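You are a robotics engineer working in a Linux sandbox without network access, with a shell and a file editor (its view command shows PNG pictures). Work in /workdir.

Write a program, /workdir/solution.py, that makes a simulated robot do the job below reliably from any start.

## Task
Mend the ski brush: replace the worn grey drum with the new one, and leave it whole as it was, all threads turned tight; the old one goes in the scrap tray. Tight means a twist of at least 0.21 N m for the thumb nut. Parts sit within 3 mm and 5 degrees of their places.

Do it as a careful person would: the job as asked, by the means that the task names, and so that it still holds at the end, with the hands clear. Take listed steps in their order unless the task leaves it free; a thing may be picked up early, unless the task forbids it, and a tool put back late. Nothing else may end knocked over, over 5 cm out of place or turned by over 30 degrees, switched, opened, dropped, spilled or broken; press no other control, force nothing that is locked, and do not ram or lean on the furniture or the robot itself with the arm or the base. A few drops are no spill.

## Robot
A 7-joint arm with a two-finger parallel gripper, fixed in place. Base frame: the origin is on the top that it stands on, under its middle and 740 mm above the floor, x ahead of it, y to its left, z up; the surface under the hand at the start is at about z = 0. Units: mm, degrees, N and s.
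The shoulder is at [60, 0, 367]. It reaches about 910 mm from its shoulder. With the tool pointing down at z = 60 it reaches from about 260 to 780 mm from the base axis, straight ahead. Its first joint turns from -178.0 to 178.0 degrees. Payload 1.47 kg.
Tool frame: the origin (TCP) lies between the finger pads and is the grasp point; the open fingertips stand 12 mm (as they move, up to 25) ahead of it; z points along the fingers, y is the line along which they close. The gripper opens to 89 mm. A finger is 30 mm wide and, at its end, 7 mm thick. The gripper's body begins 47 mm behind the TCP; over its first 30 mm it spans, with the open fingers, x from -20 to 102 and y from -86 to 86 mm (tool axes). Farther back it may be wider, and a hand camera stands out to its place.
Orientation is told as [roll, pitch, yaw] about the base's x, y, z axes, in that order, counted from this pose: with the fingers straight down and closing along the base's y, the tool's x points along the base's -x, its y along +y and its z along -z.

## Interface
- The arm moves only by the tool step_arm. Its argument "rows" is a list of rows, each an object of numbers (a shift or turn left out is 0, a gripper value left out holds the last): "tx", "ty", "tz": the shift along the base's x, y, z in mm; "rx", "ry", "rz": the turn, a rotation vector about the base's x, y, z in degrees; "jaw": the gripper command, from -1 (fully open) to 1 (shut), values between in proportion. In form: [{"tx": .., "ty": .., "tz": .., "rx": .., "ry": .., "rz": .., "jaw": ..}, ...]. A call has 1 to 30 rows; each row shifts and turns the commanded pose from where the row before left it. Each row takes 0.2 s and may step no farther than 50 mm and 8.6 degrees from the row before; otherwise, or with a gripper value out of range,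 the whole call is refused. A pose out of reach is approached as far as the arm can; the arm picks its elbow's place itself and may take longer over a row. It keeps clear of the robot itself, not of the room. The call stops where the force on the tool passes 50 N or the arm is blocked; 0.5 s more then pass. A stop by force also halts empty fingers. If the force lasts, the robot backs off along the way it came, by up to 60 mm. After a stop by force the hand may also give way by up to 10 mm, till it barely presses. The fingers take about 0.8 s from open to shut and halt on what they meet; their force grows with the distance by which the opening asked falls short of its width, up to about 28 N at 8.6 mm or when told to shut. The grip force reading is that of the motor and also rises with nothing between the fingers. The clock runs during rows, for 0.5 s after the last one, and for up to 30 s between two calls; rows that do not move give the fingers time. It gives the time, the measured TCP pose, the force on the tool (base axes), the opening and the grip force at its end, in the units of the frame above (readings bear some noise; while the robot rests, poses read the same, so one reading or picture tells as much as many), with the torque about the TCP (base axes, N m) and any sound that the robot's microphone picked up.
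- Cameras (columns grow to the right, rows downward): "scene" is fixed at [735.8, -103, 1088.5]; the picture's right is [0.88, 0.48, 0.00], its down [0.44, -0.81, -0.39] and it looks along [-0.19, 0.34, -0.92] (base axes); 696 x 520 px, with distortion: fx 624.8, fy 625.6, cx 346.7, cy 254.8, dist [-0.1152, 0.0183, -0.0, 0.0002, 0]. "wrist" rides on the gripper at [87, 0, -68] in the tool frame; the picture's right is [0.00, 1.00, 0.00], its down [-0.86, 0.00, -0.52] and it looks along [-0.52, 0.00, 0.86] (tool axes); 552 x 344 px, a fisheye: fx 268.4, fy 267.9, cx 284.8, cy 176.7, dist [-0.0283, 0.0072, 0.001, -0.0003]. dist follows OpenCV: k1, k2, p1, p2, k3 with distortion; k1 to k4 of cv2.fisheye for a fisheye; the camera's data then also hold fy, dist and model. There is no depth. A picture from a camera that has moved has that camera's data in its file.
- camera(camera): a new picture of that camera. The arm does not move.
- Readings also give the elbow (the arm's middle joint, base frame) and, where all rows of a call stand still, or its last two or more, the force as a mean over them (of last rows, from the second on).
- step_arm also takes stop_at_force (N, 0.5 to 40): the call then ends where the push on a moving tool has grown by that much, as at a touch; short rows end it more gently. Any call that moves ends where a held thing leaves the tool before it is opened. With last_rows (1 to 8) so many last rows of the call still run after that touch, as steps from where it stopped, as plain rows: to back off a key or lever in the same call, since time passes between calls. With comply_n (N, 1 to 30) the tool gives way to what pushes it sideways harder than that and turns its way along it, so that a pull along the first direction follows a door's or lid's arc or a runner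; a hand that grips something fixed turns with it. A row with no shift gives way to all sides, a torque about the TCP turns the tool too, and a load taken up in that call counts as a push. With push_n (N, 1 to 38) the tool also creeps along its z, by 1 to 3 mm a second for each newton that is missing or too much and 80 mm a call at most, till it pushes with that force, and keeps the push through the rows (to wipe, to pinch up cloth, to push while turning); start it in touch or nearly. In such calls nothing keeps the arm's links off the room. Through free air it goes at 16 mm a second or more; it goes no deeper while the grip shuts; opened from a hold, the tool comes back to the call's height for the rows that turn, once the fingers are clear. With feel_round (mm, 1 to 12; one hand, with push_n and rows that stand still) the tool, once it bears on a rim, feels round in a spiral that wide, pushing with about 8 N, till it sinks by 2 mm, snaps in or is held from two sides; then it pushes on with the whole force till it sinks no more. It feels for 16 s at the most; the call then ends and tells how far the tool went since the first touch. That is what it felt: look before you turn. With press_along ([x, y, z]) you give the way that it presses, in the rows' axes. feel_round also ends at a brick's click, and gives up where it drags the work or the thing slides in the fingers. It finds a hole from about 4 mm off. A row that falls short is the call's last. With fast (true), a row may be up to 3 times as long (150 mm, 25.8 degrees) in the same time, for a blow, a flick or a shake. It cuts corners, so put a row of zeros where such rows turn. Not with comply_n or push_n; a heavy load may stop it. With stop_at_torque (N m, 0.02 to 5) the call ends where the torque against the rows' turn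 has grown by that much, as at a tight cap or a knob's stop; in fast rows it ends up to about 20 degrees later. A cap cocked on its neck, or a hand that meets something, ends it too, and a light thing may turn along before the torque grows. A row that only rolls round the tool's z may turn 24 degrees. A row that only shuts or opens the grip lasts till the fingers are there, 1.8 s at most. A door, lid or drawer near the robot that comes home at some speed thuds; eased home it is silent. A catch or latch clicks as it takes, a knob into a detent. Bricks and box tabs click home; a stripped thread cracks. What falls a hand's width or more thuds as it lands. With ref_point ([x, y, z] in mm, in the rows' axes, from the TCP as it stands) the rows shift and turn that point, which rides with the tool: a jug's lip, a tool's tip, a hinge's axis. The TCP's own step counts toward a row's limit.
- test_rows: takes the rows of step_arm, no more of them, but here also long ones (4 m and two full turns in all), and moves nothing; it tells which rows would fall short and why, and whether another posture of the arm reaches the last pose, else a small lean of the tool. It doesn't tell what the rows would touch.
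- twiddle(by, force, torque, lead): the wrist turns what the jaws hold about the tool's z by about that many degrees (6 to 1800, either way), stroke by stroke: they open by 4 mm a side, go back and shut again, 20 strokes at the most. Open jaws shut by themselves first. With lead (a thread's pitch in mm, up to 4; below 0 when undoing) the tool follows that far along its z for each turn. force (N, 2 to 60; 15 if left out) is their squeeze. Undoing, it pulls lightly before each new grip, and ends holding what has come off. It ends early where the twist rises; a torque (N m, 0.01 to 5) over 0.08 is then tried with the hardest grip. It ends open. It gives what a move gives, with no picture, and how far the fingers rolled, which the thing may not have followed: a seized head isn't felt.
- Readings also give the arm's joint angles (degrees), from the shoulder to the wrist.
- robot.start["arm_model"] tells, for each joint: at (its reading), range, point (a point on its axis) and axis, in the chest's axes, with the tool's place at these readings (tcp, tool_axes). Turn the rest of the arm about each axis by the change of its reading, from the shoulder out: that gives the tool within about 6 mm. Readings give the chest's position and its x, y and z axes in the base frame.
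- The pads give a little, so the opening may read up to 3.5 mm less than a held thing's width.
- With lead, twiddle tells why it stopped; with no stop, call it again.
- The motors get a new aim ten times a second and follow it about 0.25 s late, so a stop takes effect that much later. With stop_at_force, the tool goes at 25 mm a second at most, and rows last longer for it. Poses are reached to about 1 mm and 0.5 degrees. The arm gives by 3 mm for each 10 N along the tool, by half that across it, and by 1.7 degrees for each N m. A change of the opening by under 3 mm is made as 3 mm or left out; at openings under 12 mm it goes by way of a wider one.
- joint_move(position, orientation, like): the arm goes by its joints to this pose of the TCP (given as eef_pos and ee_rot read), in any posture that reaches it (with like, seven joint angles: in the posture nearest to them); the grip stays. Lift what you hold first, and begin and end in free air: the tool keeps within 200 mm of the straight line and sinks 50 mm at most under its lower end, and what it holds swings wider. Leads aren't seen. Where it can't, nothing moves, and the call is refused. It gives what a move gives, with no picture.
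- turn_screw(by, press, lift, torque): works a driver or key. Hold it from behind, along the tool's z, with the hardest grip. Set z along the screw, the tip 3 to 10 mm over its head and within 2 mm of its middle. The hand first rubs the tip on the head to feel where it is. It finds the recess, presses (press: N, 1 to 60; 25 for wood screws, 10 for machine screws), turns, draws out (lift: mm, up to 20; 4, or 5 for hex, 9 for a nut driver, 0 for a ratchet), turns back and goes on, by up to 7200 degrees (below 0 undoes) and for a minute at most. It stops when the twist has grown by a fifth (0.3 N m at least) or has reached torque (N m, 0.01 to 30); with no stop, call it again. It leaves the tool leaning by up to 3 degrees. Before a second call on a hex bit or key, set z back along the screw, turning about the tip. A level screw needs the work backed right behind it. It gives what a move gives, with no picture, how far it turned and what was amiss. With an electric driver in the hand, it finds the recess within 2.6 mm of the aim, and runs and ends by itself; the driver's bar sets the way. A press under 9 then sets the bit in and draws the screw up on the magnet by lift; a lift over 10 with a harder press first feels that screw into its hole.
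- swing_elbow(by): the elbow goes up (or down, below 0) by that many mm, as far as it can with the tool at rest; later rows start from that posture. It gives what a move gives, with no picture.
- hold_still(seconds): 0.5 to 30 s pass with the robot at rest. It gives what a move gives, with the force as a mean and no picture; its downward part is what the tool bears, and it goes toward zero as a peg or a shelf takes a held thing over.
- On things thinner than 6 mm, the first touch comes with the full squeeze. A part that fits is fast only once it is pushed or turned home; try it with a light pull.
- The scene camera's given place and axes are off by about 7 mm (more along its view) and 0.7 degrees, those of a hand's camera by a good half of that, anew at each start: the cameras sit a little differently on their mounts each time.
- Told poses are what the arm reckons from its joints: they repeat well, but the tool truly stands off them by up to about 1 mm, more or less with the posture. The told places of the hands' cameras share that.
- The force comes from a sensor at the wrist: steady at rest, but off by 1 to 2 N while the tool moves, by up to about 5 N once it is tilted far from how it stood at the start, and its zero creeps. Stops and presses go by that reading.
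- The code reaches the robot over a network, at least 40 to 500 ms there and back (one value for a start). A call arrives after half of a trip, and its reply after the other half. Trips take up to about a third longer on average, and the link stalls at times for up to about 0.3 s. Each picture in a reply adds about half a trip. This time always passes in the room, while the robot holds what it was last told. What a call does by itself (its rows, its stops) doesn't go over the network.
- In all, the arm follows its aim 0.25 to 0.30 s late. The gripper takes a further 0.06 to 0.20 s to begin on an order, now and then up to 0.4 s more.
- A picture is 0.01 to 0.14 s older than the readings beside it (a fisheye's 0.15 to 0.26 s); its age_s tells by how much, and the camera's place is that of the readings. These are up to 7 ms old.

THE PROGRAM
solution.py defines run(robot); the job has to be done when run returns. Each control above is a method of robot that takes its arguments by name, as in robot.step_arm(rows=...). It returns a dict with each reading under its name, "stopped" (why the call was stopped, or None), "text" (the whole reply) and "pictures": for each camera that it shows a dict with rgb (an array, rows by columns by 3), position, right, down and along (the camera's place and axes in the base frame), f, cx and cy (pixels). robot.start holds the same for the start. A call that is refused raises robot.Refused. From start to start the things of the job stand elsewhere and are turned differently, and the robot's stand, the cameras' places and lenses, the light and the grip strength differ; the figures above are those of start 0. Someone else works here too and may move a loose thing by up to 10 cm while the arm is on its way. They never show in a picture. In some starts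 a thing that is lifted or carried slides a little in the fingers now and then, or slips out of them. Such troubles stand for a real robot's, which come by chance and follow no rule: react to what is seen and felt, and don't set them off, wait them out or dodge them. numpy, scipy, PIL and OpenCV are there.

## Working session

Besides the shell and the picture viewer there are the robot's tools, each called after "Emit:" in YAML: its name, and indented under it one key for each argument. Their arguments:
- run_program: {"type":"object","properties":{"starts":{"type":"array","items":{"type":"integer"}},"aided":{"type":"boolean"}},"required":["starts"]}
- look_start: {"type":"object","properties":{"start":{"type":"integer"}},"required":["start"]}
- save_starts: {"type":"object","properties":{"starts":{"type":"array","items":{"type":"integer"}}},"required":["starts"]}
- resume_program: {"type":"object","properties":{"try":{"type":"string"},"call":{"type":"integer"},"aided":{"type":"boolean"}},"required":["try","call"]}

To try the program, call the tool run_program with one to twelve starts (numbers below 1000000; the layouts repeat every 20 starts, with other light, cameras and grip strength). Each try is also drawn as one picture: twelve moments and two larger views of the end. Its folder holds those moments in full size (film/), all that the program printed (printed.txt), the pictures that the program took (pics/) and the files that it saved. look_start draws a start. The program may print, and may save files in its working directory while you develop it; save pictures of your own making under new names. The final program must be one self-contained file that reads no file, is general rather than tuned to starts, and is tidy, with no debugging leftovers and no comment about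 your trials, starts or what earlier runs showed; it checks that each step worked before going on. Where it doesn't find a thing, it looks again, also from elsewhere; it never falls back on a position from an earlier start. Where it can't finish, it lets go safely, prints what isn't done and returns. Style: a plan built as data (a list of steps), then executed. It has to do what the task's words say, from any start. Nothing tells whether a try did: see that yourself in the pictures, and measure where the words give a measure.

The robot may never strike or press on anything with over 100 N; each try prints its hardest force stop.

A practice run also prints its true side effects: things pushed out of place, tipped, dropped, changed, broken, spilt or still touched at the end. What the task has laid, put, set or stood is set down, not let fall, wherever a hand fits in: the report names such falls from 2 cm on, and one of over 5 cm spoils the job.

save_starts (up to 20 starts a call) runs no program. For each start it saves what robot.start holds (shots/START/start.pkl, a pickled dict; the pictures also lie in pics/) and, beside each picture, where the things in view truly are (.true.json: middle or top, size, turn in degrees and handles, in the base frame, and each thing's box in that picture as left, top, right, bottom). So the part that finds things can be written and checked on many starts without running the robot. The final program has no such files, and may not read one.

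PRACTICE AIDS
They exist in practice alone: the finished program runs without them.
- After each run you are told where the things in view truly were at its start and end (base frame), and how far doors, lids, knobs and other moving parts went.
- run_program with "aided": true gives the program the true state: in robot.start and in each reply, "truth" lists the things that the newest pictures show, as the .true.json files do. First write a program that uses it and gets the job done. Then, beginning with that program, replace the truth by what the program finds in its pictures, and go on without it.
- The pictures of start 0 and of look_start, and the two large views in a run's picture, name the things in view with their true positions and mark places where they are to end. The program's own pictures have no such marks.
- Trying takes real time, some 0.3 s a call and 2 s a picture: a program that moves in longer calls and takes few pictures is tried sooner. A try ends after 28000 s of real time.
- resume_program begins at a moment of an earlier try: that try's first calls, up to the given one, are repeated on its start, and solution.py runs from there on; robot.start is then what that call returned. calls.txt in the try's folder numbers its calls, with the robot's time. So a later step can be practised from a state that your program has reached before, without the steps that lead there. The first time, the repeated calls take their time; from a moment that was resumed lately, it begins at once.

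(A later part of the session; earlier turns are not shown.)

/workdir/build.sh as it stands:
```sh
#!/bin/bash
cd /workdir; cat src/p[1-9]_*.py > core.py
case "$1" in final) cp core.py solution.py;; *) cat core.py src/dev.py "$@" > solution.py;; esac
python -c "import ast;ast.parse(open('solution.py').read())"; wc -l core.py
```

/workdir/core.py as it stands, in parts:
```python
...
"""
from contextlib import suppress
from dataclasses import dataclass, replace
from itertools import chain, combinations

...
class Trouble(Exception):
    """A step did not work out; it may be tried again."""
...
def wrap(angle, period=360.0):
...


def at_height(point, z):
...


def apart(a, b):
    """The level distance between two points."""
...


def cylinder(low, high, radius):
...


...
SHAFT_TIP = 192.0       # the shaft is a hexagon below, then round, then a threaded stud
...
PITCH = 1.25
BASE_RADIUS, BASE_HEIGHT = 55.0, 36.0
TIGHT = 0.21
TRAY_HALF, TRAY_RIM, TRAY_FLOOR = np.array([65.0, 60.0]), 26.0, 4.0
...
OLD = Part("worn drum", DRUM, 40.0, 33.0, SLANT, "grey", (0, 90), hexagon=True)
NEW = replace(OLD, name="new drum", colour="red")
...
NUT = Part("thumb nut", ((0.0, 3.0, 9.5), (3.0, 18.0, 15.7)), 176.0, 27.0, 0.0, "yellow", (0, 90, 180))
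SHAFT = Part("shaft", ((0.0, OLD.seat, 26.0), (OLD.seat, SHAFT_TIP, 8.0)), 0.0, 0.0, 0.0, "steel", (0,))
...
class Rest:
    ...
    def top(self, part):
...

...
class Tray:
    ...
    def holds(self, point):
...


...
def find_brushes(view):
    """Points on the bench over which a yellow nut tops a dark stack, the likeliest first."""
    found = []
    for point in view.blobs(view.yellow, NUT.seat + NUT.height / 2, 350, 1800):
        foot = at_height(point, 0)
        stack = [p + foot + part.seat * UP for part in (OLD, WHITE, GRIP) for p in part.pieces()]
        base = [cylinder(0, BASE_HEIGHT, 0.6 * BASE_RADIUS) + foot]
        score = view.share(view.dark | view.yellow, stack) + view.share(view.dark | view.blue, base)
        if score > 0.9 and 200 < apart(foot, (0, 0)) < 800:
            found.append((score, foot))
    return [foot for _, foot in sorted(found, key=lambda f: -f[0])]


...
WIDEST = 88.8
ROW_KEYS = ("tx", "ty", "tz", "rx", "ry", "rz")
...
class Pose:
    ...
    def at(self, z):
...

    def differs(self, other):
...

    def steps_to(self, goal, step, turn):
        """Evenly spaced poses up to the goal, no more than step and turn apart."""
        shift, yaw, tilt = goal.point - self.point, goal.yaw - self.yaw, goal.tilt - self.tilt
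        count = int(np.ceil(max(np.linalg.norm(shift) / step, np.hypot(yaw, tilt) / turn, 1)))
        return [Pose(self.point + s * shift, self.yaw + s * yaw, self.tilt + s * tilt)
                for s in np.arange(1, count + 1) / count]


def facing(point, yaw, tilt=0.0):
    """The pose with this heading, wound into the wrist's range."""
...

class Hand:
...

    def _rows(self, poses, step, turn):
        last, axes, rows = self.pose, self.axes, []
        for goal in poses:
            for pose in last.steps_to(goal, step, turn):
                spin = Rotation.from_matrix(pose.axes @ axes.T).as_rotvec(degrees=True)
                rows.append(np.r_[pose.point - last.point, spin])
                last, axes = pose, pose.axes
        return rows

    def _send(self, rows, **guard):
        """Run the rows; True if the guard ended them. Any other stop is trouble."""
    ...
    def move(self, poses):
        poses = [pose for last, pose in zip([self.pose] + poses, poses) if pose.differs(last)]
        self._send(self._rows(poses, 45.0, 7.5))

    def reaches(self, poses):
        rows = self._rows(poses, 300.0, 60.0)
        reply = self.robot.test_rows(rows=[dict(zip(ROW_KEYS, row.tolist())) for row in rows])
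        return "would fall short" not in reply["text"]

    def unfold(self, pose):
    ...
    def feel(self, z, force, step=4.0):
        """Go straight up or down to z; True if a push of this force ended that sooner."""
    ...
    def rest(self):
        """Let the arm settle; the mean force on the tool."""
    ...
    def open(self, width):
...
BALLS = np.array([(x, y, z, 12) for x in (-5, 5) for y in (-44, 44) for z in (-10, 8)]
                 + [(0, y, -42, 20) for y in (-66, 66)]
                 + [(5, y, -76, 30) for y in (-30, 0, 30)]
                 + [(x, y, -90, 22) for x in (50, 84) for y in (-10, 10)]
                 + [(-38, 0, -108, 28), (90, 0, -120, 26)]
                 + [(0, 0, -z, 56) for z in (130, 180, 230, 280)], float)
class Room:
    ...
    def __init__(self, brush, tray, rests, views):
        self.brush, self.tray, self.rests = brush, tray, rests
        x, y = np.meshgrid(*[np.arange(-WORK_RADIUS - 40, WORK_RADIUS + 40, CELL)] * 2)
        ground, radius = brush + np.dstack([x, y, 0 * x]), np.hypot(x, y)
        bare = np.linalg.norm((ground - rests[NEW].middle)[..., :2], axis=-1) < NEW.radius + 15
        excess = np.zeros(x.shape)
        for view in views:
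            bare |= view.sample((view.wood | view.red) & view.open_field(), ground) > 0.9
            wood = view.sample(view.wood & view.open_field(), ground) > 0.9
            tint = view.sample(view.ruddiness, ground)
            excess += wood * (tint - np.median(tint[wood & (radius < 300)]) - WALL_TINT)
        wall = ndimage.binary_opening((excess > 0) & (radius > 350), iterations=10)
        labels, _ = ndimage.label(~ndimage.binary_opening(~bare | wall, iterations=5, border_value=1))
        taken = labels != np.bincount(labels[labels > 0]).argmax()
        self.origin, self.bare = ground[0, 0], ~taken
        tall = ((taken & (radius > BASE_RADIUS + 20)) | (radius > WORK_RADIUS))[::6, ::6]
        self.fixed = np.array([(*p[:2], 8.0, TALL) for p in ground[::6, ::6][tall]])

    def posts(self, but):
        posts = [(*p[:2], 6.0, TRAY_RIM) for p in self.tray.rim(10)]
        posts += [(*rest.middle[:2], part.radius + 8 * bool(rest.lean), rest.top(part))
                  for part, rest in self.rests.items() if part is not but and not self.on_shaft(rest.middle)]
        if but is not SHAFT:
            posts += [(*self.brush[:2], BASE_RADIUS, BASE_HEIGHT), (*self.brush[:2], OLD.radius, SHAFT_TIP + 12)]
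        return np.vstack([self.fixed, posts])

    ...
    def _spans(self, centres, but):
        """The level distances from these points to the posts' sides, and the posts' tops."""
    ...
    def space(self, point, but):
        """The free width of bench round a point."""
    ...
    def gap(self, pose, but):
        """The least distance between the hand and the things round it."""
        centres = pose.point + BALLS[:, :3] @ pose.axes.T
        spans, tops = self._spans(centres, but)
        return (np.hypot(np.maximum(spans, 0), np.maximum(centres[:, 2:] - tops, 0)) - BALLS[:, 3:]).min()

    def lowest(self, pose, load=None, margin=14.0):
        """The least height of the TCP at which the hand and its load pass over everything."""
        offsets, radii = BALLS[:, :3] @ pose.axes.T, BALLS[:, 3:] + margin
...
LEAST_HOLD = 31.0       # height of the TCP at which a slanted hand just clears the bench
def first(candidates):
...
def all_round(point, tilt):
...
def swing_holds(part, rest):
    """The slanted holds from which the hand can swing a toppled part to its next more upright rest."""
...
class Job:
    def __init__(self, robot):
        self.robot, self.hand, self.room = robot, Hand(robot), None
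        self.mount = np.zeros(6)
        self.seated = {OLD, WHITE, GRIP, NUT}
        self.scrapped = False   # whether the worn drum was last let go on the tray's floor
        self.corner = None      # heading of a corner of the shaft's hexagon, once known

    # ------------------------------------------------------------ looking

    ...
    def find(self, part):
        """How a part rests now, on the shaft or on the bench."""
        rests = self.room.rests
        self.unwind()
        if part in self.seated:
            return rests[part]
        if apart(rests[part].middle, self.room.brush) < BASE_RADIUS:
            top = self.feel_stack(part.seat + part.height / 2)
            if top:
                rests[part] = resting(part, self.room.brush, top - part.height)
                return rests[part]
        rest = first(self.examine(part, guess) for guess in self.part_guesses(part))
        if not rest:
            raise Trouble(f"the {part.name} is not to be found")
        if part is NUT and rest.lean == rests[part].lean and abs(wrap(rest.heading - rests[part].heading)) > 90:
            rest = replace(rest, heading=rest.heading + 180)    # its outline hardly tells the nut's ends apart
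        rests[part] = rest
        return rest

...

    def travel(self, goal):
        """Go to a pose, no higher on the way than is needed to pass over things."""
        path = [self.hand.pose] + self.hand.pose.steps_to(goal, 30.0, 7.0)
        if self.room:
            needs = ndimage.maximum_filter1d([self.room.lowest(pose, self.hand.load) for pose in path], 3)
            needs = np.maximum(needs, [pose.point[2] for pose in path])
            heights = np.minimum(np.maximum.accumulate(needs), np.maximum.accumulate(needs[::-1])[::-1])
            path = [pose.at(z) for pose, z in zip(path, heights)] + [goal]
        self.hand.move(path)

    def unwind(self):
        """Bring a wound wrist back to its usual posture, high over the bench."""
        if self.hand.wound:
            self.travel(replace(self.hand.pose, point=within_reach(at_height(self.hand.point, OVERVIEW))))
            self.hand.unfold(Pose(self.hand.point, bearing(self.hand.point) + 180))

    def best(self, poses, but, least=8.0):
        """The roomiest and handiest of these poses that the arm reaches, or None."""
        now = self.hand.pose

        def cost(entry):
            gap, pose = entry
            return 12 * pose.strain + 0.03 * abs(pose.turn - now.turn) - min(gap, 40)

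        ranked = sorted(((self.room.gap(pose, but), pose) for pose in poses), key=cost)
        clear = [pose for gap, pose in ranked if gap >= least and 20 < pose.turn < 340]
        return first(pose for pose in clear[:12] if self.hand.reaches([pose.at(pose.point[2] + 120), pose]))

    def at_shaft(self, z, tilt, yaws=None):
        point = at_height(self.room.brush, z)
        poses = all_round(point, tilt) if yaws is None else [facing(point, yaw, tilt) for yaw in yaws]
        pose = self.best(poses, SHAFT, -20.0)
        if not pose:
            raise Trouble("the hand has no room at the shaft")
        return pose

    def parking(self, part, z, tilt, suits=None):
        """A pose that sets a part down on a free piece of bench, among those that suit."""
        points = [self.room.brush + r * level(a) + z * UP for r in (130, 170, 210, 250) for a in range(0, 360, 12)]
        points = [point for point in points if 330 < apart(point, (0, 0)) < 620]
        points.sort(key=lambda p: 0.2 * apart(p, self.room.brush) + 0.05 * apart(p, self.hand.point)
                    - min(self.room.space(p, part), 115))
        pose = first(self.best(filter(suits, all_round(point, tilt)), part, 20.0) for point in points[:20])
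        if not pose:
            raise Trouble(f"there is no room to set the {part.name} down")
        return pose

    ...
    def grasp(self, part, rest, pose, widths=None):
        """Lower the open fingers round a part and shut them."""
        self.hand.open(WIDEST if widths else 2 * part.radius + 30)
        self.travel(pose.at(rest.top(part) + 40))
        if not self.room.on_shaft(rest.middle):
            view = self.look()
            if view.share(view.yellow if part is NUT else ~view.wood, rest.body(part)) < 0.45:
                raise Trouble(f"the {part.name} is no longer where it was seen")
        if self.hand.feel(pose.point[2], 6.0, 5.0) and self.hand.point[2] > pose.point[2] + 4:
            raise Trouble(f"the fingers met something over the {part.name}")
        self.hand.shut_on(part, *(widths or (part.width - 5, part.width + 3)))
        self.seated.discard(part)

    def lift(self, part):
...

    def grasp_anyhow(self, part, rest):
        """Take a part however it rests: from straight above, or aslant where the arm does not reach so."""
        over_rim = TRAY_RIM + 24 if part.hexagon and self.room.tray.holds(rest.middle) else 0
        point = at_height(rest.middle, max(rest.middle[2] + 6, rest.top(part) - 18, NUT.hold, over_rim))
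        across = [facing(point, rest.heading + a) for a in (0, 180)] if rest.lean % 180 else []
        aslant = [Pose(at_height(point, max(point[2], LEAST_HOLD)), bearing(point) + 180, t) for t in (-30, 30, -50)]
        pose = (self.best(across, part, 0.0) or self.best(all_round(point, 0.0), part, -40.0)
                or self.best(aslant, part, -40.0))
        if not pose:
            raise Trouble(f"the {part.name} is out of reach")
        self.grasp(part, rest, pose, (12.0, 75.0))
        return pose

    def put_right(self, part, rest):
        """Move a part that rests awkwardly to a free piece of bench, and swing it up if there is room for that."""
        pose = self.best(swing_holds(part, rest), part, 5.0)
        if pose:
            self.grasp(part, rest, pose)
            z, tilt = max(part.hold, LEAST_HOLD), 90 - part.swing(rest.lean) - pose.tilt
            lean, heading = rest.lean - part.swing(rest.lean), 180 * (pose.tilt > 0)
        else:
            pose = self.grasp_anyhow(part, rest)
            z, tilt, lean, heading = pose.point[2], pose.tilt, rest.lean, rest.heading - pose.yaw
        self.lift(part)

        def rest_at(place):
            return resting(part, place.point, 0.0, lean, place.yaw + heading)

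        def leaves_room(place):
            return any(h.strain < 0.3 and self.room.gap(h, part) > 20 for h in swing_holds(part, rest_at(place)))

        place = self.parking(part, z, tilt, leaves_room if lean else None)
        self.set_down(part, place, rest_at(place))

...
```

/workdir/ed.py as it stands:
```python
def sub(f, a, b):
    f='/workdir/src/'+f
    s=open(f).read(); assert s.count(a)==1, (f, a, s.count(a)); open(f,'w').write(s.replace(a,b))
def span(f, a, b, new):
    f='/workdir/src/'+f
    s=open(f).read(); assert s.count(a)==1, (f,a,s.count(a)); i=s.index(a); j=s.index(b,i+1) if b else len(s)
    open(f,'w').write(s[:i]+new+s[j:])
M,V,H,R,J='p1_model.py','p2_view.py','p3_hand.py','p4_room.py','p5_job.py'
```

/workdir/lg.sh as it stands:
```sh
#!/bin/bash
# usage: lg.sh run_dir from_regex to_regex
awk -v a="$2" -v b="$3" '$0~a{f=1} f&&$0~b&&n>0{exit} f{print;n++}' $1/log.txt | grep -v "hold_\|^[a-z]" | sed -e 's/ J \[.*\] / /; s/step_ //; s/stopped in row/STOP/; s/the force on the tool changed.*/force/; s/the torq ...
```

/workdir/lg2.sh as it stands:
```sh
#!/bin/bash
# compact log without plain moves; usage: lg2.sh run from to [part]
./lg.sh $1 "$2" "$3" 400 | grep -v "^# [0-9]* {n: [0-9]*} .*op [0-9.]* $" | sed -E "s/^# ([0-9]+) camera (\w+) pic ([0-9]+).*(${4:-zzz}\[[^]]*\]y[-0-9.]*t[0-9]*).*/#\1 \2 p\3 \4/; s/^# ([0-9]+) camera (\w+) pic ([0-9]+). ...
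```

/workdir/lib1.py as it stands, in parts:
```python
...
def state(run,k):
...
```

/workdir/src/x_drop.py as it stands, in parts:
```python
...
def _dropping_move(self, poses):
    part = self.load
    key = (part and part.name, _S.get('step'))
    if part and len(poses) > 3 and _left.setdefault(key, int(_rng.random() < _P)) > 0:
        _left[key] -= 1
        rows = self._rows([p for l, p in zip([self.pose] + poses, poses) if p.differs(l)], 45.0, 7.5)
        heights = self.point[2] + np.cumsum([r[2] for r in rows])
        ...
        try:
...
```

View /workdir/v/a.png

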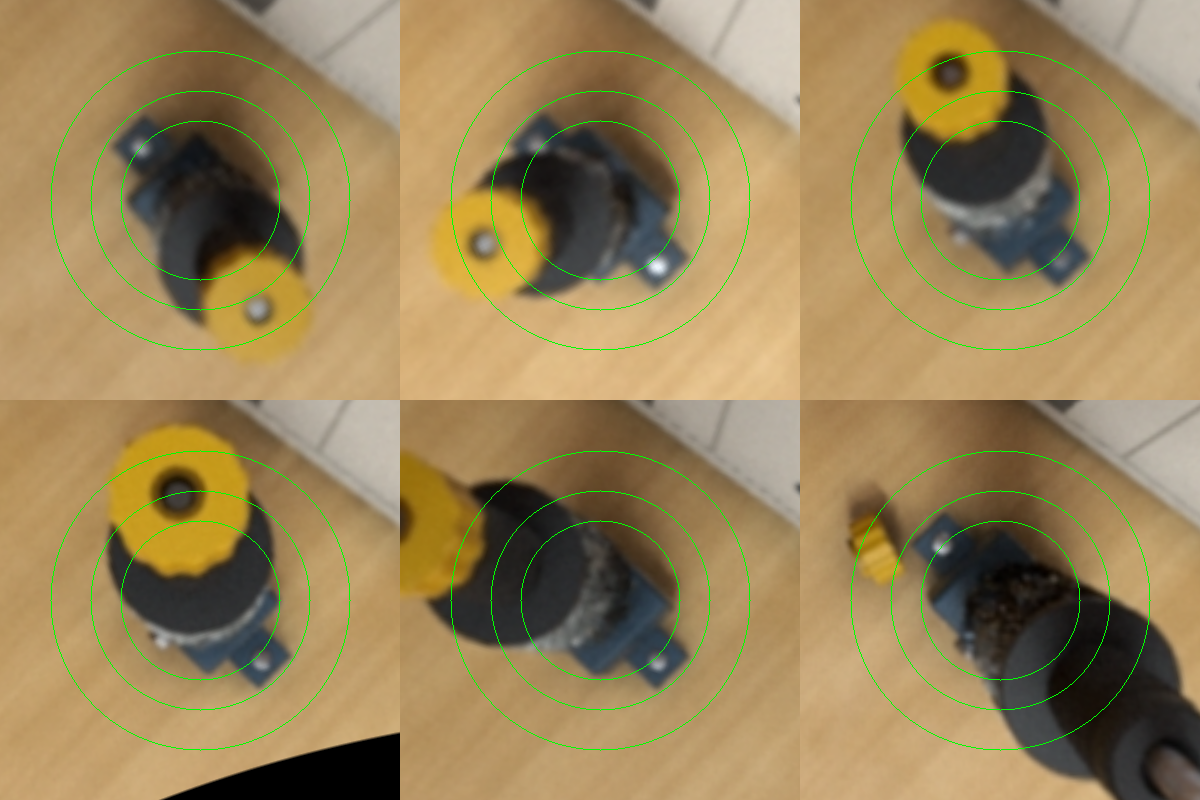

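```bash
cd /workdir && cp -r src src_v014 && cat > e1.py <<'EOF'
from ed import *
sub(M,"from contextlib import suppress\n","from collections import deque\nfrom contextlib import suppress\n")
sub(M,"from itertools import chain, combinations","from itertools import chain, combinations, pairwise")
sub(M,"BASE_RADIUS, BASE_HEIGHT = 55.0, 36.0\n","BASE_RADIUS, BASE_HEIGHT = 38.0, 36.0\nEAR_RADIUS, EAR_HEIGHT = 55.0, 8.0      # the ears by which the base is screwed down\n")
sub(V,"cylinder(0, BASE_HEIGHT, 0.6 * BASE_RADIUS)","cylinder(0, BASE_HEIGHT, BASE_RADIUS - 5)")
sub(R,"radius > BASE_RADIUS + 20","radius > EAR_RADIUS + 20")
sub(R,"""            posts += [(*self.brush[:2], BASE_RADIUS, BASE_HEIGHT), (*self.brush[:2], OLD.radius, SHAFT_TIP + 12)]
""","""            tiers = (EAR_RADIUS, EAR_HEIGHT), (BASE_RADIUS, BASE_HEIGHT), (OLD.radius, SHAFT_TIP + 12)
            posts += [(*self.brush[:2], *tier) for tier in tiers]
""")
sub(J,"self.room.brush) < BASE_RADIUS:","self.room.brush) < EAR_RADIUS:")
sub(H,"""    def steps_to(self, goal, step, turn):
""","""    def resembles(self, other):
        return (apart(self.point, other.point) < 15 and abs(wrap(self.yaw - other.yaw)) < 25
                and abs(self.tilt - other.tilt) < 10)

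    def way_to(self, goal):
        \"\"\"The corners of the way to a goal; a hand that has to change its tilt makes the journey upright.\"\"\"
        upright = [replace(self, tilt=0.0), replace(goal, tilt=0.0)] if abs(goal.tilt - self.tilt) > 10 else []
        return [self, *upright, goal]

    def steps_to(self, goal, step, turn):
""")
sub(H,"""    def _rows(self, poses, step, turn):
        last, axes, rows = self.pose, self.axes, []
        for goal in poses:
            for pose in last.steps_to(goal, step, turn):
""","""    def _rows(self, poses, step, turn):
        last, axes, rows = self.pose, self.axes, []
        for goal in poses:
            for pose in last.steps_to(goal, step, turn) if goal.differs(last) else []:
""")
sub(H,"""        poses = [pose for last, pose in zip([self.pose] + poses, poses) if pose.differs(last)]
        self._send(self._rows(poses, 45.0, 7.5))
""","""        self._send(self._rows(poses, 45.0, 7.5))
""")
sub(H,"""        rows = self._rows(poses, 300.0, 60.0)
        reply = self.robot.test_rows(rows=[dict(zip(ROW_KEYS, row.tolist())) for row in rows])
        return "would fall short" not in reply["text"]
""","""        rows = [dict(zip(ROW_KEYS, row.tolist())) for row in self._rows(poses, 300.0, 60.0)]
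        return not rows or "would fall short" not in self.robot.test_rows(rows=rows)["text"]
""")
span(J,"    def travel(self, goal):","    def unwind(self):",'''    def travel(self, goal):
        """Go to a pose, no higher on the way than is needed to pass over things, and feel the way down to it."""
        corners = self.hand.pose.way_to(goal)
        path = corners[:1] + [pose for a, b in pairwise(corners) for pose in a.steps_to(b, 30.0, 7.0)]
        if self.room:
            needs = ndimage.maximum_filter1d([self.room.lowest(pose, self.hand.load) for pose in path], 3)
            needs = np.maximum(needs, [pose.point[2] for pose in path])
            heights = np.minimum(np.maximum.accumulate(needs), np.maximum.accumulate(needs[::-1])[::-1])
            path = [pose.at(z) for pose, z in zip(path, heights)]
        self.hand.move(path)
        if path[-1].differs(goal) and self.hand.feel(goal.point[2], 10.0, 5.0):
            raise Trouble("the hand met something on its way down")

''')
span(J,"    def best(self, poses","    def at_shaft(self",'''    def best(self, poses, but, least=8.0):
        """The roomiest and handiest of these poses that the arm reaches, or None."""
        now = self.hand.pose

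        def cost(entry):
            gap, pose = entry
            return 12 * pose.strain + abs(pose.tilt) + 0.03 * abs(pose.turn - now.turn) - min(gap, 40)

        poses = [pose for pose in poses if 20 < pose.turn < 340 and not any(map(pose.resembles, self.shunned))]
        ranked = sorted(((self.room.gap(pose, but), pose) for pose in poses), key=cost)
        return first(pose for gap, pose in ranked
                     if gap >= least and self.hand.reaches([*now.way_to(pose.at(pose.point[2] + 120)), pose]))

''')
sub(J,"""        self.corner = None      # heading of a corner of the shaft's hexagon, once known
""","""        self.corner = None      # heading of a corner of the shaft's hexagon, once known
        self.shunned = deque(maxlen=3)      # the latest holds that failed
""")
sub(J,"if 330 < apart(point, (0, 0)) < 620]","if 330 < apart(point, (0, 0)) < 600]")
sub(J,'''        self.hand.open(WIDEST if widths else 2 * part.radius + 30)
        self.travel''','''        self.shunned.append(pose)
        self.hand.open(2 * part.radius + 30)
        self.travel''')
sub(J,'''        self.seated.discard(part)
''','''        self.shunned.clear()
        self.seated.discard(part)
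''')
span(J,"    def grasp_anyhow(self","    def put_right(self",'''    def grasp_anyhow(self, part, rest):
        """Take a part however it rests: from straight above, or aslant where there is no room or reach for that."""
        over_rim = TRAY_RIM + 24 if part.hexagon and self.room.tray.holds(rest.middle) else 0
        point = at_height(rest.middle, max(rest.middle[2] + 6, rest.top(part) - 18, NUT.hold, over_rim))
        across = [facing(point, rest.heading + a) for a in (0, 180)] if rest.lean % 180 else []
        raised = at_height(point, max(point[2], LEAST_HOLD))
        aslant = [pose for tilt in (15, 30, 45, -25, -45) for pose in all_round(raised, tilt)[::2]]
        pose = self.best(across, part, 0.0) or self.best(all_round(point, 0.0) + aslant, part, -15.0)
        if not pose:
            raise Trouble(f"the {part.name} is out of reach")
        self.grasp(part, rest, pose, (12.0, 75.0))
        return pose

''')
sub(J,'''            return any(h.strain < 0.3 and self.room.gap(h, part) > 20 for h in swing_holds(part, rest_at(place)))

        place = self.parking(part, z, tilt, leaves_room if lean else None)
''','''            holds = swing_holds(part, rest_at(place)) if lean else all_round(place.point, part.tilt)[::3]
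            return any(hold.strain < 0.3 and self.room.gap(hold, part) > 20 for hold in holds)

        place = self.parking(part, z, tilt, leaves_room)
''')
EOF
python e1.py && sed -i 's/rows = self._rows(\[p for l, p in zip(\[self.pose\] + poses, poses) if p.differs(l)\], 45.0, 7.5)/rows = self._rows(poses, 45.0, 7.5)/' src/x_drop.py && ./build.sh src/x_drop.py && python -c "
from lib1 import *
import time
room,mount=state('runs/014_start28',1)
t=time.time()
for p in all_round(np.array([361.1,-85.7,27.]),0): room.gap(p,NUT)
print((time.time()-t)/25, len(room.fixed))
for pt in ([361.1,-85.7,31.],[424-32,-113-32,31.],[424+32,-113+32,31.]):
  for tilt in (0,15,30,45,-25,-45):
    print(tilt,[round(room.gap(p,NUT)) for p in all_round(np.array(pt),tilt)[::2]])
"
```

```text
1192 core.py
0.006233587265014649 5381
0 [-20, -20, -20, -15, -21, -26, -26, -22, -15, -20, -20, -20, -15]
15 [-12, -20, -22, -29, -45, -55, -55, -48, -33, -26, -26, -16, -12]
30 [-12, -20, -20, -30, -46, -56, -56, -51, -56, -56, -56, -41, -12]
45 [-12, -15, -20, -29, -34, -55, -56, -56, -56, -56, -56, -38, -13]
-25 [-55, -50, -35, -12, -16, -20, -19, -18, -11, -12, -20, -21, -29]
-45 [-56, -56, -38, -12, 0, 9, -2, 3, -12, -12, -15, -20, -30]
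0 [-38, -38, -38, -38, -38, -38, -38, -38, -38, -38, -38, -38, -38]
15 [-19, -19, -17, -15, -19, -30, -38, -50, -56, -56, -56, -56, -47]
30 [2, 0, -12, -12, -12, -19, -29, -35, -51, -56, -56, -53, -32]
45 [2, -1, -12, -12, -12, -12, -20, -36, -56, -56, -56, -56, -39]
-25 [-56, -56, -54, -39, -30, -25, -16, -22, -26, -26, -26, -26, -22]
-45 [-56, -56, -56, -39, -20, -14, -12, -12, -12, 0, -1, -12, -12]
0 [-38, -38, -38, -38, -38, -38, -38, -38, -38, -38, -38, -38, -38]
15 [-56, -56, -53, -41, -30, -22, -40, -56, -56, -56, -56, -53, -48]
30 [-56, -54, -39, -30, -20, -28, -56, -56, -56, -56, -56, -56, -56]
45 [-37, -30, -30, -20, -20, -34, -56, -56, -56, -56, -56, -56, -56]
-25 [-56, -56, -56, -56, -41, -30, -35, -50, -56, -56, -56, -46, -30]
-45 [-56, -56, -56, -56, -43, -20, -30, -30, -33, -37, -30, -30, -26]
```

```bash
cd /workdir && cat > e2.py <<'EOF'
from ed import *
sub(R,'''        spans, tops = self._spans(centres, but)
        return (np.hypot(np.maximum(spans, 0), np.maximum(centres[:, 2:] - tops, 0)) - BALLS[:, 3:]).min()
''','''        spans, tops = self._spans(centres, but)
        rises = centres[:, 2:] - tops
        distances = np.where((spans > 0) & (rises > 0), np.hypot(spans, rises), np.maximum(spans, rises))
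        return (distances - BALLS[:, 3:]).min()
''')
sub(J,'''            return 12 * pose.strain + abs(pose.tilt) + 0.03 * abs(pose.turn - now.turn) - min(gap, 40)
''','''            return 12 * pose.strain + abs(pose.tilt) + 0.03 * abs(pose.turn - now.turn) - min(gap, 5 * gap, 40)
''')
EOF
python e2.py && ./build.sh src/x_drop.py && python -c "
from lib1 import *
import glob
for run in sorted(glob.glob('runs/01[234]_start*')):
    try: room,mount=state(run,1)
    except Exception as e: continue
    b=room.brush
    print(run[5:], [round(max(room.gap(p,SHAFT) for p in all_round(at_height(b,z),t))) for z,t in ((73,42),(115,42),(160,0),(203,0))], 'min nut',round(min(room.gap(p,SHAFT) for p in all_round(at_height(b,203),0))), 'space',round(room.space(b,SHAFT)), 'tray', round(max(room.gap(p,OLD) for p in all_round(at_height(room.tray.middle,37),42))), 'new', round(max(room.gap(p,NEW) for p in all_round(at_height(room.rests[NEW].middle,33),42))))
"
```

```text
1194 core.py
012_start17 [55, 74, 83, 87] min nut 36 space 88 tray 8 new 10
012_start19 [61, 86, 114, 123] min nut 75 space 69 tray 9 new 20
012_start2 [102, 106, 133, 136] min nut 89 space 161 tray 9 new 108
012_start4 [60, 90, 85, 89] min nut 41 space 111 tray 8 new 38
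012_start5 [50, 80, 110, 116] min nut 69 space 98 tray 8 new 58
012_start7 [41, 73, 97, 104] min nut 50 space 77 tray 9 new 32
013_start11 [101, 116, 142, 146] min nut 100 space 162 tray 8 new 106
013_start12 [103, 125, 108, 113] min nut 65 space 162 tray 9 new 77
013_start13 [65, 99, 103, 109] min nut 59 space 127 tray 9 new 85
013_start14 [86, 105, 131, 134] min nut 88 space 154 tray 8 new 89
013_start15 [40, 48, 13, 29] min nut -14 space 72 tray 7 new 72
013_start3 [102, 124, 133, 135] min nut 88 space 146 tray 8 new 53
013_start6 [54, 83, 70, 76] min nut 30 space 132 tray 8 new 88
013_start9 [50, 80, 128, 137] min nut 88 space 93 tray 9 new 54
014_start20 [106, 106, 92, 92] min nut 53 space 156 tray 9 new 100
014_start21 [81, 106, 114, 118] min nut 70 space 142 tray 9 new 65
014_start23 [102, 124, 133, 135] min nut 88 space 146 tray 8 new 53
014_start26 [55, 84, 69, 75] min nut 27 space 127 tray 8 new 89
014_start28 [60, 60, 22, 34] min nut -6 space 80 tray 8 new 93
014_start29 [50, 80, 128, 137] min nut 88 space 94 tray 9 new 55
014_start30 [72, 94, 113, 114] min nut 66 space 82 tray 9 new 10
014_start35 [43, 50, 15, 29] min nut -14 space 72 tray 7 new 72
014_start36 [58, 84, 115, 130] min nut 79 space 104 tray 8 new 49
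014_start37 [55, 74, 83, 87] min nut 36 space 89 tray 8 new 10
014_start38 [64, 84, 72, 78] min nut 32 space 121 tray 9 new 54
014_start39 [62, 86, 114, 123] min nut 75 space 70 tray 9 new 18
```

Emit:
run_program:
  starts: [28,36,21,39,22,24,25,27]
  aided: true

```text
start 28: the program ran to its end; ended at 1101 s after 545 calls; force stops 0; side effects: roto scrap was pushed out of place; picture: runs/015_start28/film.png
truly, at the start (base frame, mm): new drum middle [623.0, -299.0, 21.0], turned -169.0 degrees; white nylon drum middle [424.0, -113.0, 103.0], turned -45.0 degrees; brush grip middle [424.0, -113.0, 150.0], turned -45.0 degrees; thumb nut middle [424.0, -113.0, 185.0], turned -45.0 degrees; worn grey drum middle [424.0, -113.0, 61.0], turned -45.0 degrees; roto scrap top [290.0, 78.0, 4.0], turned -45.0 degrees; leaflet middle [617.0, -28.0, 133.0], turned -37.0 degrees; scrap tray middle [290.0, 78.0, 13.0], turned -45.0 degrees
truly, at the end (base frame, mm): new drum middle [424.0, -113.0, 61.0], turned -165.0 degrees; white nylon drum middle [424.0, -113.0, 103.0], turned 135.0 degrees; brush grip middle [425.0, -113.0, 150.0], turned -131.0 degrees; thumb nut middle [295.0, -210.0, 15.0], turned -143.0 degrees; worn grey drum middle [230.0, -177.0, 25.0], turned 47.0 degrees; roto scrap top [232.0, -171.0, 4.0], turned 37.0 degrees; scrap tray middle [232.0, -171.0, 13.0], turned 37.0 degrees
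injected thumb nut z 232
unscrew the thumb nut: dropped
injected white drum z 132
take off the white drum: dropped
corner forgotten
injected new drum z 267
put on the new drum: dropped
injected white drum z 163
put on the white drum: dropped
put on the white drum: the white drum is no longer where it was seen
injected grip z 270
put on the grip: dropped
injected thumb nut z 179
screw the thumb nut on tight: dropped
screw the thumb nut on tight: the fingers met something over the thumb nut
screw the thumb nut on tight: the fingers met something over the thumb nut
screw the thumb nut on tight: it found no way there; nothing moved
screw the thumb nut on tight: it found no way there; nothing moved
screw the thumb nut on tight: it found no way there; nothing moved
screw the thumb nut on tight: it found no way there; nothing moved
Not done: screw the thumb nut on tight; see that the worn drum is still in the tray; take the hand away
t 1101.3 calls 545 pics 66 cpu 46

start 36: the program ran to its end; ended at 1172 s after 587 calls; force stops 0; side effects: none; picture: runs/015_start36/film.png
truly, at the start (base frame, mm): new drum middle [579.0, -205.0, 21.0], turned 40.0 degrees; white nylon drum middle [460.0, -148.0, 103.0], turned -45.0 degrees; brush grip middle [460.0, -148.0, 150.0], turned -45.0 degrees; thumb nut middle [460.0, -148.0, 185.0], turned -45.0 degrees; worn grey drum middle [460.0, -148.0, 61.0], turned -45.0 degrees; roto scrap top [325.0, 43.0, 4.0], turned -45.0 degrees
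truly, at the end (base frame, mm): new drum middle [460.0, -149.0, 61.0], turned 75.0 degrees; white nylon drum middle [460.0, -148.0, 103.0], turned 135.0 degrees; brush grip middle [460.0, -148.0, 150.0], turned -37.0 degrees; thumb nut middle [460.0, -148.0, 185.0], turned 105.0 degrees; worn grey drum middle [322.0, 40.0, 32.0], turned -1.0 degrees; roto scrap top [324.0, 44.0, 4.0], turned -44.0 degrees; scrap tray middle [324.0, 44.0, 13.0], turned -44.0 degrees
injected thumb nut z 262
unscrew the thumb nut: dropped
injected grip z 263
take off the grip: dropped
injected worn drum z 267
put the worn drum in the scrap tray: dropped
corner forgotten
injected new drum z 266
put on the new drum: dropped
put on the new drum: the arm did not get there: stopped in row 13: the held thing left the tool; the commanded pose is now the measured one
put on the new drum: the new drum slipped out of the fingers
injected grip z 151
put on the grip: dropped
screw the thumb nut on tight: the thumb nut slipped out of the fingers
The brush is mended and the worn drum is in the scrap tray.
t 1172.0 calls 587 pics 61 cpu 35

start 21: the program ran to its end; ended at 1274 s after 698 calls; force stops 0; side effects: roto hair on the floor; picture: runs/015_start21/film.png
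truly, at the start (base frame, mm): new drum middle [649.0, 279.0, 21.0], turned -140.0 degrees; white nylon drum middle [480.0, 270.0, 103.0], turned 0.0 degrees; brush grip middle [480.0, 270.0, 150.0], turned 0.0 degrees; thumb nut middle [480.0, 270.0, 185.0], turned 0.0 degrees; worn grey drum middle [480.0, 270.0, 61.0], turned 0.0 degrees; roto scrap top [250.0, 310.0, 4.0], turned 0.0 degrees; scrap tray middle [250.0, 310.0, 13.0], turned 0.0 degrees
truly, at the end (base frame, mm): 
injected thumb nut z 243
unscrew the thumb nut: dropped
injected grip z 232
take off the grip: dropped
injected white drum z 119
take off the white drum: dropped
put the worn drum in the scrap tray: the arm did not get there: stopped in row 14: the held thing left the tool; the commanded pose is now the measured one
put the worn drum in the scrap tray: the worn drum slipped out of the fingers
put the worn drum in the scrap tray: the worn drum slipped out of the fingers
injected new drum z 267
put on the new drum: dropped
put on the new drum: the new drum is not to be found
put on the new drum: the new drum is not to be found
put on the new drum: the new drum is not to be found
put on the new drum: the new drum is not to be found
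put on the new drum: the new drum is not to be found
put on the new drum: the new drum is not to be found
Not done: put on the new drum; put on the white drum; put on the grip; screw the thumb nut on tight; see that the worn drum is still in the tray; take the hand away
t 1273.5 calls 698 pics 138 cpu 71

start 39: the program ran to its end; ended at 963 s after 946 calls; force stops 0; side effects: none; picture: runs/015_start39/film.png
truly, at the start (base frame, mm): new drum middle [88.0, 408.0, 21.0], turned -37.0 degrees; white nylon drum middle [184.0, 424.0, 103.0], turned 45.0 degrees; brush grip middle [184.0, 424.0, 150.0], turned 45.0 degrees; thumb nut middle [184.0, 424.0, 185.0], turned 45.0 degrees; worn grey drum middle [184.0, 424.0, 61.0], turned 45.0 degrees; roto scrap top [-7.0, 290.0, 4.0], turned 45.0 degrees
truly, at the end (base frame, mm): new drum middle [184.0, 425.0, 61.0], turned 105.0 degrees; white nylon drum middle [184.0, 424.0, 103.0], turned -15.0 degrees; brush grip middle [494.0, 687.0, 20.0], turned 5.0 degrees; thumb nut middle [322.0, 324.0, 9.0], turned -98.0 degrees; worn grey drum middle [-9.0, 286.0, 25.0], turned 14.0 degrees; roto scrap top [-7.0, 290.0, 4.0], turned 45.0 degrees
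injected grip z 270
take off the grip: dropped
injected white drum z 98
take off the white drum: dropped
injected worn drum z 207
put the worn drum in the scrap tray: dropped
put on the grip: the grip is out of reach
put on the grip: the grip is out of reach
put on the grip: the grip is out of reach
put on the grip: the grip is out of reach
put on the grip: the grip is out of reach
put on the grip: the grip is out of reach
put on the grip: the grip is out of reach
Not done: put on the grip; screw the thumb nut on tight; see that the worn drum is still in the tray; take the hand away
t 962.5 calls 946 pics 59 cpu 39

start 22: the program ran to its end; ended at 1017 s after 484 calls; force stops 0; side effects: none; picture: runs/015_start22/film.png
truly, at the start (base frame, mm): new drum middle [606.0, 101.0, 21.0], turned -95.0 degrees; white nylon drum middle [480.0, 270.0, 103.0], turned 0.0 degrees; brush grip middle [480.0, 270.0, 150.0], turned 0.0 degrees; thumb nut middle [480.0, 270.0, 185.0], turned 0.0 degrees; worn grey drum middle [480.0, 270.0, 61.0], turned 0.0 degrees; roto scrap top [250.0, 310.0, 4.0], turned 0.0 degrees
truly, at the end (base frame, mm): new drum middle [480.0, 270.0, 61.0], turned -120.0 degrees; white nylon drum middle [480.0, 270.0, 103.0], turned -120.0 degrees; brush grip middle [481.0, 270.0, 150.0], turned 180.0 degrees; thumb nut middle [480.0, 270.0, 185.0], turned -47.0 degrees; worn grey drum middle [245.0, 310.0, 25.0], turned -22.0 degrees; roto scrap top [250.0, 310.0, 4.0], turned 0.0 degrees; scrap tray middle [250.0, 310.0, 13.0], turned 0.0 degrees
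injected white drum z 170
take off the white drum: dropped
injected worn drum z 267
put the worn drum in the scrap tray: dropped
injected new drum z 148
put on the new drum: dropped
put on the new drum: there is no room to set the new drum down
injected grip z 123
put on the grip: dropped
The brush is mended and the worn drum is in the scrap tray.
t 1016.4 calls 484 pics 45 cpu 48

start 24: the program ran to its end; ended at 1179 s after 666 calls; force stops 0; side effects: none; picture: runs/015_start24/film.png
truly, at the start (base frame, mm): new drum middle [283.0, 172.0, 21.0], turned -175.0 degrees; white nylon drum middle [380.0, 270.0, 103.0], turned 0.0 degrees; brush grip middle [380.0, 270.0, 150.0], turned 0.0 degrees; thumb nut middle [380.0, 270.0, 185.0], turned 0.0 degrees; worn grey drum middle [380.0, 270.0, 61.0], turned 0.0 degrees; roto scrap top [150.0, 310.0, 4.0], turned 0.0 degrees; leaflet middle [609.0, 480.0, 133.0], turned -8.0 degrees
truly, at the end (base frame, mm): new drum middle [380.0, 270.0, 61.0], turned -180.0 degrees; white nylon drum middle [380.0, 270.0, 103.0], turned -60.0 degrees; brush grip middle [380.0, 270.0, 150.0], turned 33.0 degrees; thumb nut middle [380.0, 270.0, 185.0], turned -48.0 degrees; worn grey drum middle [147.0, 310.0, 25.0], turned 69.0 degrees; roto scrap top [150.0, 310.0, 4.0], turned 0.0 degrees; scrap tray middle [150.0, 310.0, 13.0], turned 0.0 degrees
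injected thumb nut z 262
unscrew the thumb nut: dropped
unscrew the thumb nut: there is no room to set the thumb nut down
injected grip z 198
take off the grip: dropped
injected white drum z 276
take off the white drum: dropped
injected worn drum z 198
put the worn drum in the scrap tray: dropped
corner forgotten
put on the new drum: the new drum is no longer where it was seen
injected new drum z 74
put on the new drum: dropped
injected white drum z 215
put on the white drum: dropped
put on the grip: the fingers missed the grip
put on the grip: the fingers missed the grip
put on the grip: the fingers missed the grip
put on the grip: the fingers missed the grip
put on the grip: there is no room to set the grip down
injected grip z 71
put on the grip: dropped
injected thumb nut z 62
screw the thumb nut on tight: dropped
The brush is mended and the worn drum is in the scrap tray.
t 1179.2 calls 666 pics 79 cpu 52

start 25: the program ran to its end; ended at 774 s after 733 calls; force stops 0; side effects: roto scrap was pushed out of place; picture: runs/015_start25/film.png
truly, at the start (base frame, mm): new drum middle [510.0, -263.0, 21.0], turned 107.0 degrees; white nylon drum middle [460.0, -148.0, 103.0], turned -45.0 degrees; brush grip middle [460.0, -148.0, 150.0], turned -45.0 degrees; thumb nut middle [460.0, -148.0, 185.0], turned -45.0 degrees; worn grey drum middle [460.0, -148.0, 61.0], turned -45.0 degrees; roto scrap top [325.0, 42.0, 4.0], turned -45.0 degrees; scrap tray middle [325.0, 42.0, 13.0], turned -45.0 degrees
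truly, at the end (base frame, mm): new drum middle [729.0, -521.0, 21.0], turned 180.0 degrees; white nylon drum middle [433.0, -397.0, 21.0], turned -57.0 degrees; brush grip middle [374.0, -296.0, 26.0], turned -78.0 degrees; thumb nut middle [294.0, -187.0, 16.0], turned -18.0 degrees; worn grey drum middle [325.0, 46.0, 21.0], turned -24.0 degrees; roto scrap top [215.0, -167.0, 4.0], turned -18.0 degrees
injected thumb nut z 161
unscrew the thumb nut: dropped
injected grip z 263
take off the grip: dropped
injected white drum z 267
take off the white drum: dropped
injected worn drum z 285
put the worn drum in the scrap tray: dropped
corner forgotten
injected new drum z 267
put on the new drum: dropped
put on the new drum: the new drum is out of reach
put on the new drum: the new drum is out of reach
put on the new drum: the new drum is out of reach
put on the new drum: the new drum is out of reach
put on the new drum: the new drum is out of reach
put on the new drum: the new drum is out of reach
Not done: put on the new drum; put on the white drum; put on the grip; screw the thumb nut on tight; see that the worn drum is still in the tray; take the hand away
t 774.1 calls 733 pics 61 cpu 27

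start 27: the program ran to its end; ended at 1228 s after 572 calls; force stops 0; side effects: none; picture: runs/015_start27/film.png
truly, at the start (base frame, mm): new drum middle [533.0, 136.0, 21.0], turned -95.0 degrees; white nylon drum middle [430.0, 120.0, 103.0], turned 0.0 degrees; brush grip middle [430.0, 120.0, 150.0], turned 0.0 degrees; thumb nut middle [430.0, 120.0, 185.0], turned 0.0 degrees; worn grey drum middle [430.0, 120.0, 61.0], turned 0.0 degrees; roto scrap top [200.0, 160.0, 4.0], turned 0.0 degrees
truly, at the end (base frame, mm): new drum middle [535.0, 135.0, 21.0], turned -95.0 degrees; white nylon drum middle [430.0, 120.0, 103.0], turned 0.0 degrees; brush grip middle [468.0, 165.0, 20.0], turned 72.0 degrees; thumb nut middle [482.0, -16.0, 9.0], turned -62.0 degrees; worn grey drum middle [430.0, 120.0, 61.0], turned 0.0 degrees; roto scrap top [200.0, 160.0, 4.0], turned 0.0 degrees
injected thumb nut z 262
unscrew the thumb nut: dropped
injected grip z 270
take off the grip: dropped
take off the grip: the grip is not to be found
take off the grip: the grip is not to be found
take off the grip: the grip is not to be found
take off the grip: the grip is not to be found
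take off the grip: the grip is not to be found
take off the grip: the grip is not to be found
Not done: take off the grip; take off the white drum; put the worn drum in the scrap tray; put on the new drum; put on the white drum; put on the grip; screw the thumb nut on tight; see that the worn drum is still in the tray; take the hand away
t 1228.0 calls 572 pics 135 cpu 159
```

```bash
cd /workdir && ./lg2.sh runs/015_start25 "INJECT drop worn" "STEP 5" old | head -80; echo; echo =====28; grep -n "STEP\|INJECT\|grasp_anyhow\|put_right" runs/015_start28/log.txt | cut -c1-150
```

```text
INJECT drop worn drum [396.6 -57.5 284.4]
SOUND [heard: thud]
<! over_tray Trouble(dropped)
<! scrap Trouble(dropped)
> recover 
> scrap  worn drum
> find  worn drum
> examine  worn drum [389.4 -46.8  21. ]
#235 wrist p23 old[415.0, -87.0, 24.0]y5.0t7
< spot Rest([412.8 -85.9  21. ] l0 h0 c-25.4)
#239 wrist p24 old[415.0, -87.0, 24.0]y5.0t7
< spot Rest([413.7 -84.2  21. ] l0 h0 c-24.6)
< examine Rest([413.2 -85.   21. ] l0 h0 c-25.0)
< find Rest([413.2 -85.   21. ] l0 h0 c-25.0)
> grasp_anyhow  worn drum Rest([413.2 -85.   21. ] l0 h0 c-25.0)
> grasp  worn drum Rest([413.2 -85.   21. ] l0 h0 c-25.0) Pose([413.2 -85.   31. ] d300 t15) (12.0, 75.0)
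# 244 {force: 10.0, n: 7} t 436.9 [413.5, -85.1, 82.0] [-0.1, -14.7, -73.6] F [0.1, 0.4, 0.1] Mz -0.01 op 84.8 
#246 wrist p25 old[415.0, -87.0, 24.0]y5.0t7
# 247 {force: 6.0, n: 11} t 441.3 [413.2, -85.6, 30.8] [-0.1, -14.7, -73.7] F [-0.2, 0.3, 0.3] Mz 0.01 op 84.8 
< grasp_anyhow Pose([413.2 -85.   31. ] d300 t15)
> lift  worn drum
# 249 {force: 12.0, n: 3} t 444.9 [413.0, -85.4, 45.7] [0.0, -14.7, -73.7] F [0.0, 0.4, -0.4] Mz -0.01 op 53.5 
> over_tray  worn drum 35.0 15
#253 wrist p26 old[325.0, 45.0, 138.0]y-22.0t8
< over_tray Pose([324.7  46.1  35. ] d250 t15)
> set_down  worn drum Pose([324.7  46.1  35. ] d250 t15) Rest([324.7  46.1  25. ] l0 h0 cNone)
# 255 {force: 10.0, n: 4} t 453.3 [325.1, 45.9, 70.0] [0.0, -15.1, -100.1] F [-0.3, 0.3, -0.4] Mz 0.01 op 53.5 
# 256 {force: 5.0, n: 17} t 457.0 [325.4, 46.4, 30.9] [0.0, -15.1, -100.2] F [-0.2, 0.4, -0.4] Mz 0.01 op 53.5 STOP 15: force
> release  worn drum Rest([324.7  46.1  25. ] l0 h0 cNone)
> find  worn drum
> examine  worn drum [324.7  46.1  25. ]
#263 wrist p27 old[325.0, 46.0, 21.0]y-24.0t0
< spot Rest([324.7  46.5  25. ] l0 h0 c6.3)
#267 wrist p28 old[325.0, 46.0, 21.0]y-24.0t0
< spot Rest([324.5  44.6  25. ] l0 h0 c5.8)
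< examine Rest([324.6  45.6  25. ] l0 h0 c6.0)
< find Rest([324.6  45.6  25. ] l0 h0 c6.0)

=====28
1: STEP 0 after call 0
34: STEP 1 after call 30
120:     INJECT drop thumb nut [ 447.5 -185.2  261.1]
146:   > put_right  thumb nut Rest([ 448.9 -188.9    9. ] l0 h0 c7.5)
147:     > grasp_anyhow  thumb nut Rest([ 448.9 -188.9    9. ] l0 h0 c7.5)
156:     < grasp_anyhow Pose([ 448.9 -188.9   31. ] d140 t15)
166: STEP 2 after call 130
186: STEP 3 after call 142
202:     INJECT drop white drum [ 382.6 -241.3  142.8]
224:   > put_right  white drum Rest([ 419.9 -229.3   21. ] l0 h0 c-26.4)
225:     > grasp_anyhow  white drum Rest([ 419.9 -229.3   21. ] l0 h0 c-26.4)
233:     < grasp_anyhow Pose([ 419.9 -229.3   27. ] d150 t0)
244: STEP 4 after call 177
284: STEP 5 after call 204
310:     INJECT drop new drum [ 490.6 -174.8  267. ]
356: STEP 6 after call 252
383:     INJECT drop white drum [ 411.3 -238.1  151.5]
428:   > put_right  white drum Rest([ 333.7 -135.5   21. ] l0 h0 c-27.6)
429:     > grasp_anyhow  white drum Rest([ 333.7 -135.5   21. ] l0 h0 c-27.6)
439:     < grasp_anyhow Pose([ 333.7 -135.5   27. ] d70 t0)
486: STEP 7 after call 340
513:     INJECT drop grip [ 369.6 -152.8  270. ]
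536:   > put_right  grip Rest([310.6 -76.4  20.3] l106 h109 cNone)
537:     > grasp_anyhow  grip Rest([310.6 -76.4  20.3] l106 h109 cNone)
545:     < grasp_anyhow Pose([310.6 -76.4  35.5] d306 t0)
569:   > put_right  grip Rest([ 255.1 -236.2   20.3] l106 h70 cNone)
622: STEP 8 after call 435
650:     INJECT drop thumb nut [ 456.3 -210.9  150.1]
687:   > put_right  thumb nut Rest([237.9  14.8  15.7] l90 h-15 cNone)
688:     > grasp_anyhow  thumb nut Rest([237.9  14.8  15.7] l90 h-15 cNone)
697:     <! grasp_anyhow Trouble('the fingers met something over the thumb nut')
698:   <! put_right Trouble('the fingers met something over the thumb nut')
718:   > put_right  thumb nut Rest([239.2  15.3  15.7] l90 h346 cNone)
719:     > grasp_anyhow  thumb nut Rest([239.2  15.3  15.7] l90 h346 cNone)
728:     < grasp_anyhow Pose([239.2  15.3  27. ] d110 t0)
753:   > put_right  thumb nut Rest([ 294.4 -212.3   15.7] l90 h121 cNone)
761:   <! put_right Trouble('the fingers met something over the thumb nut')
```

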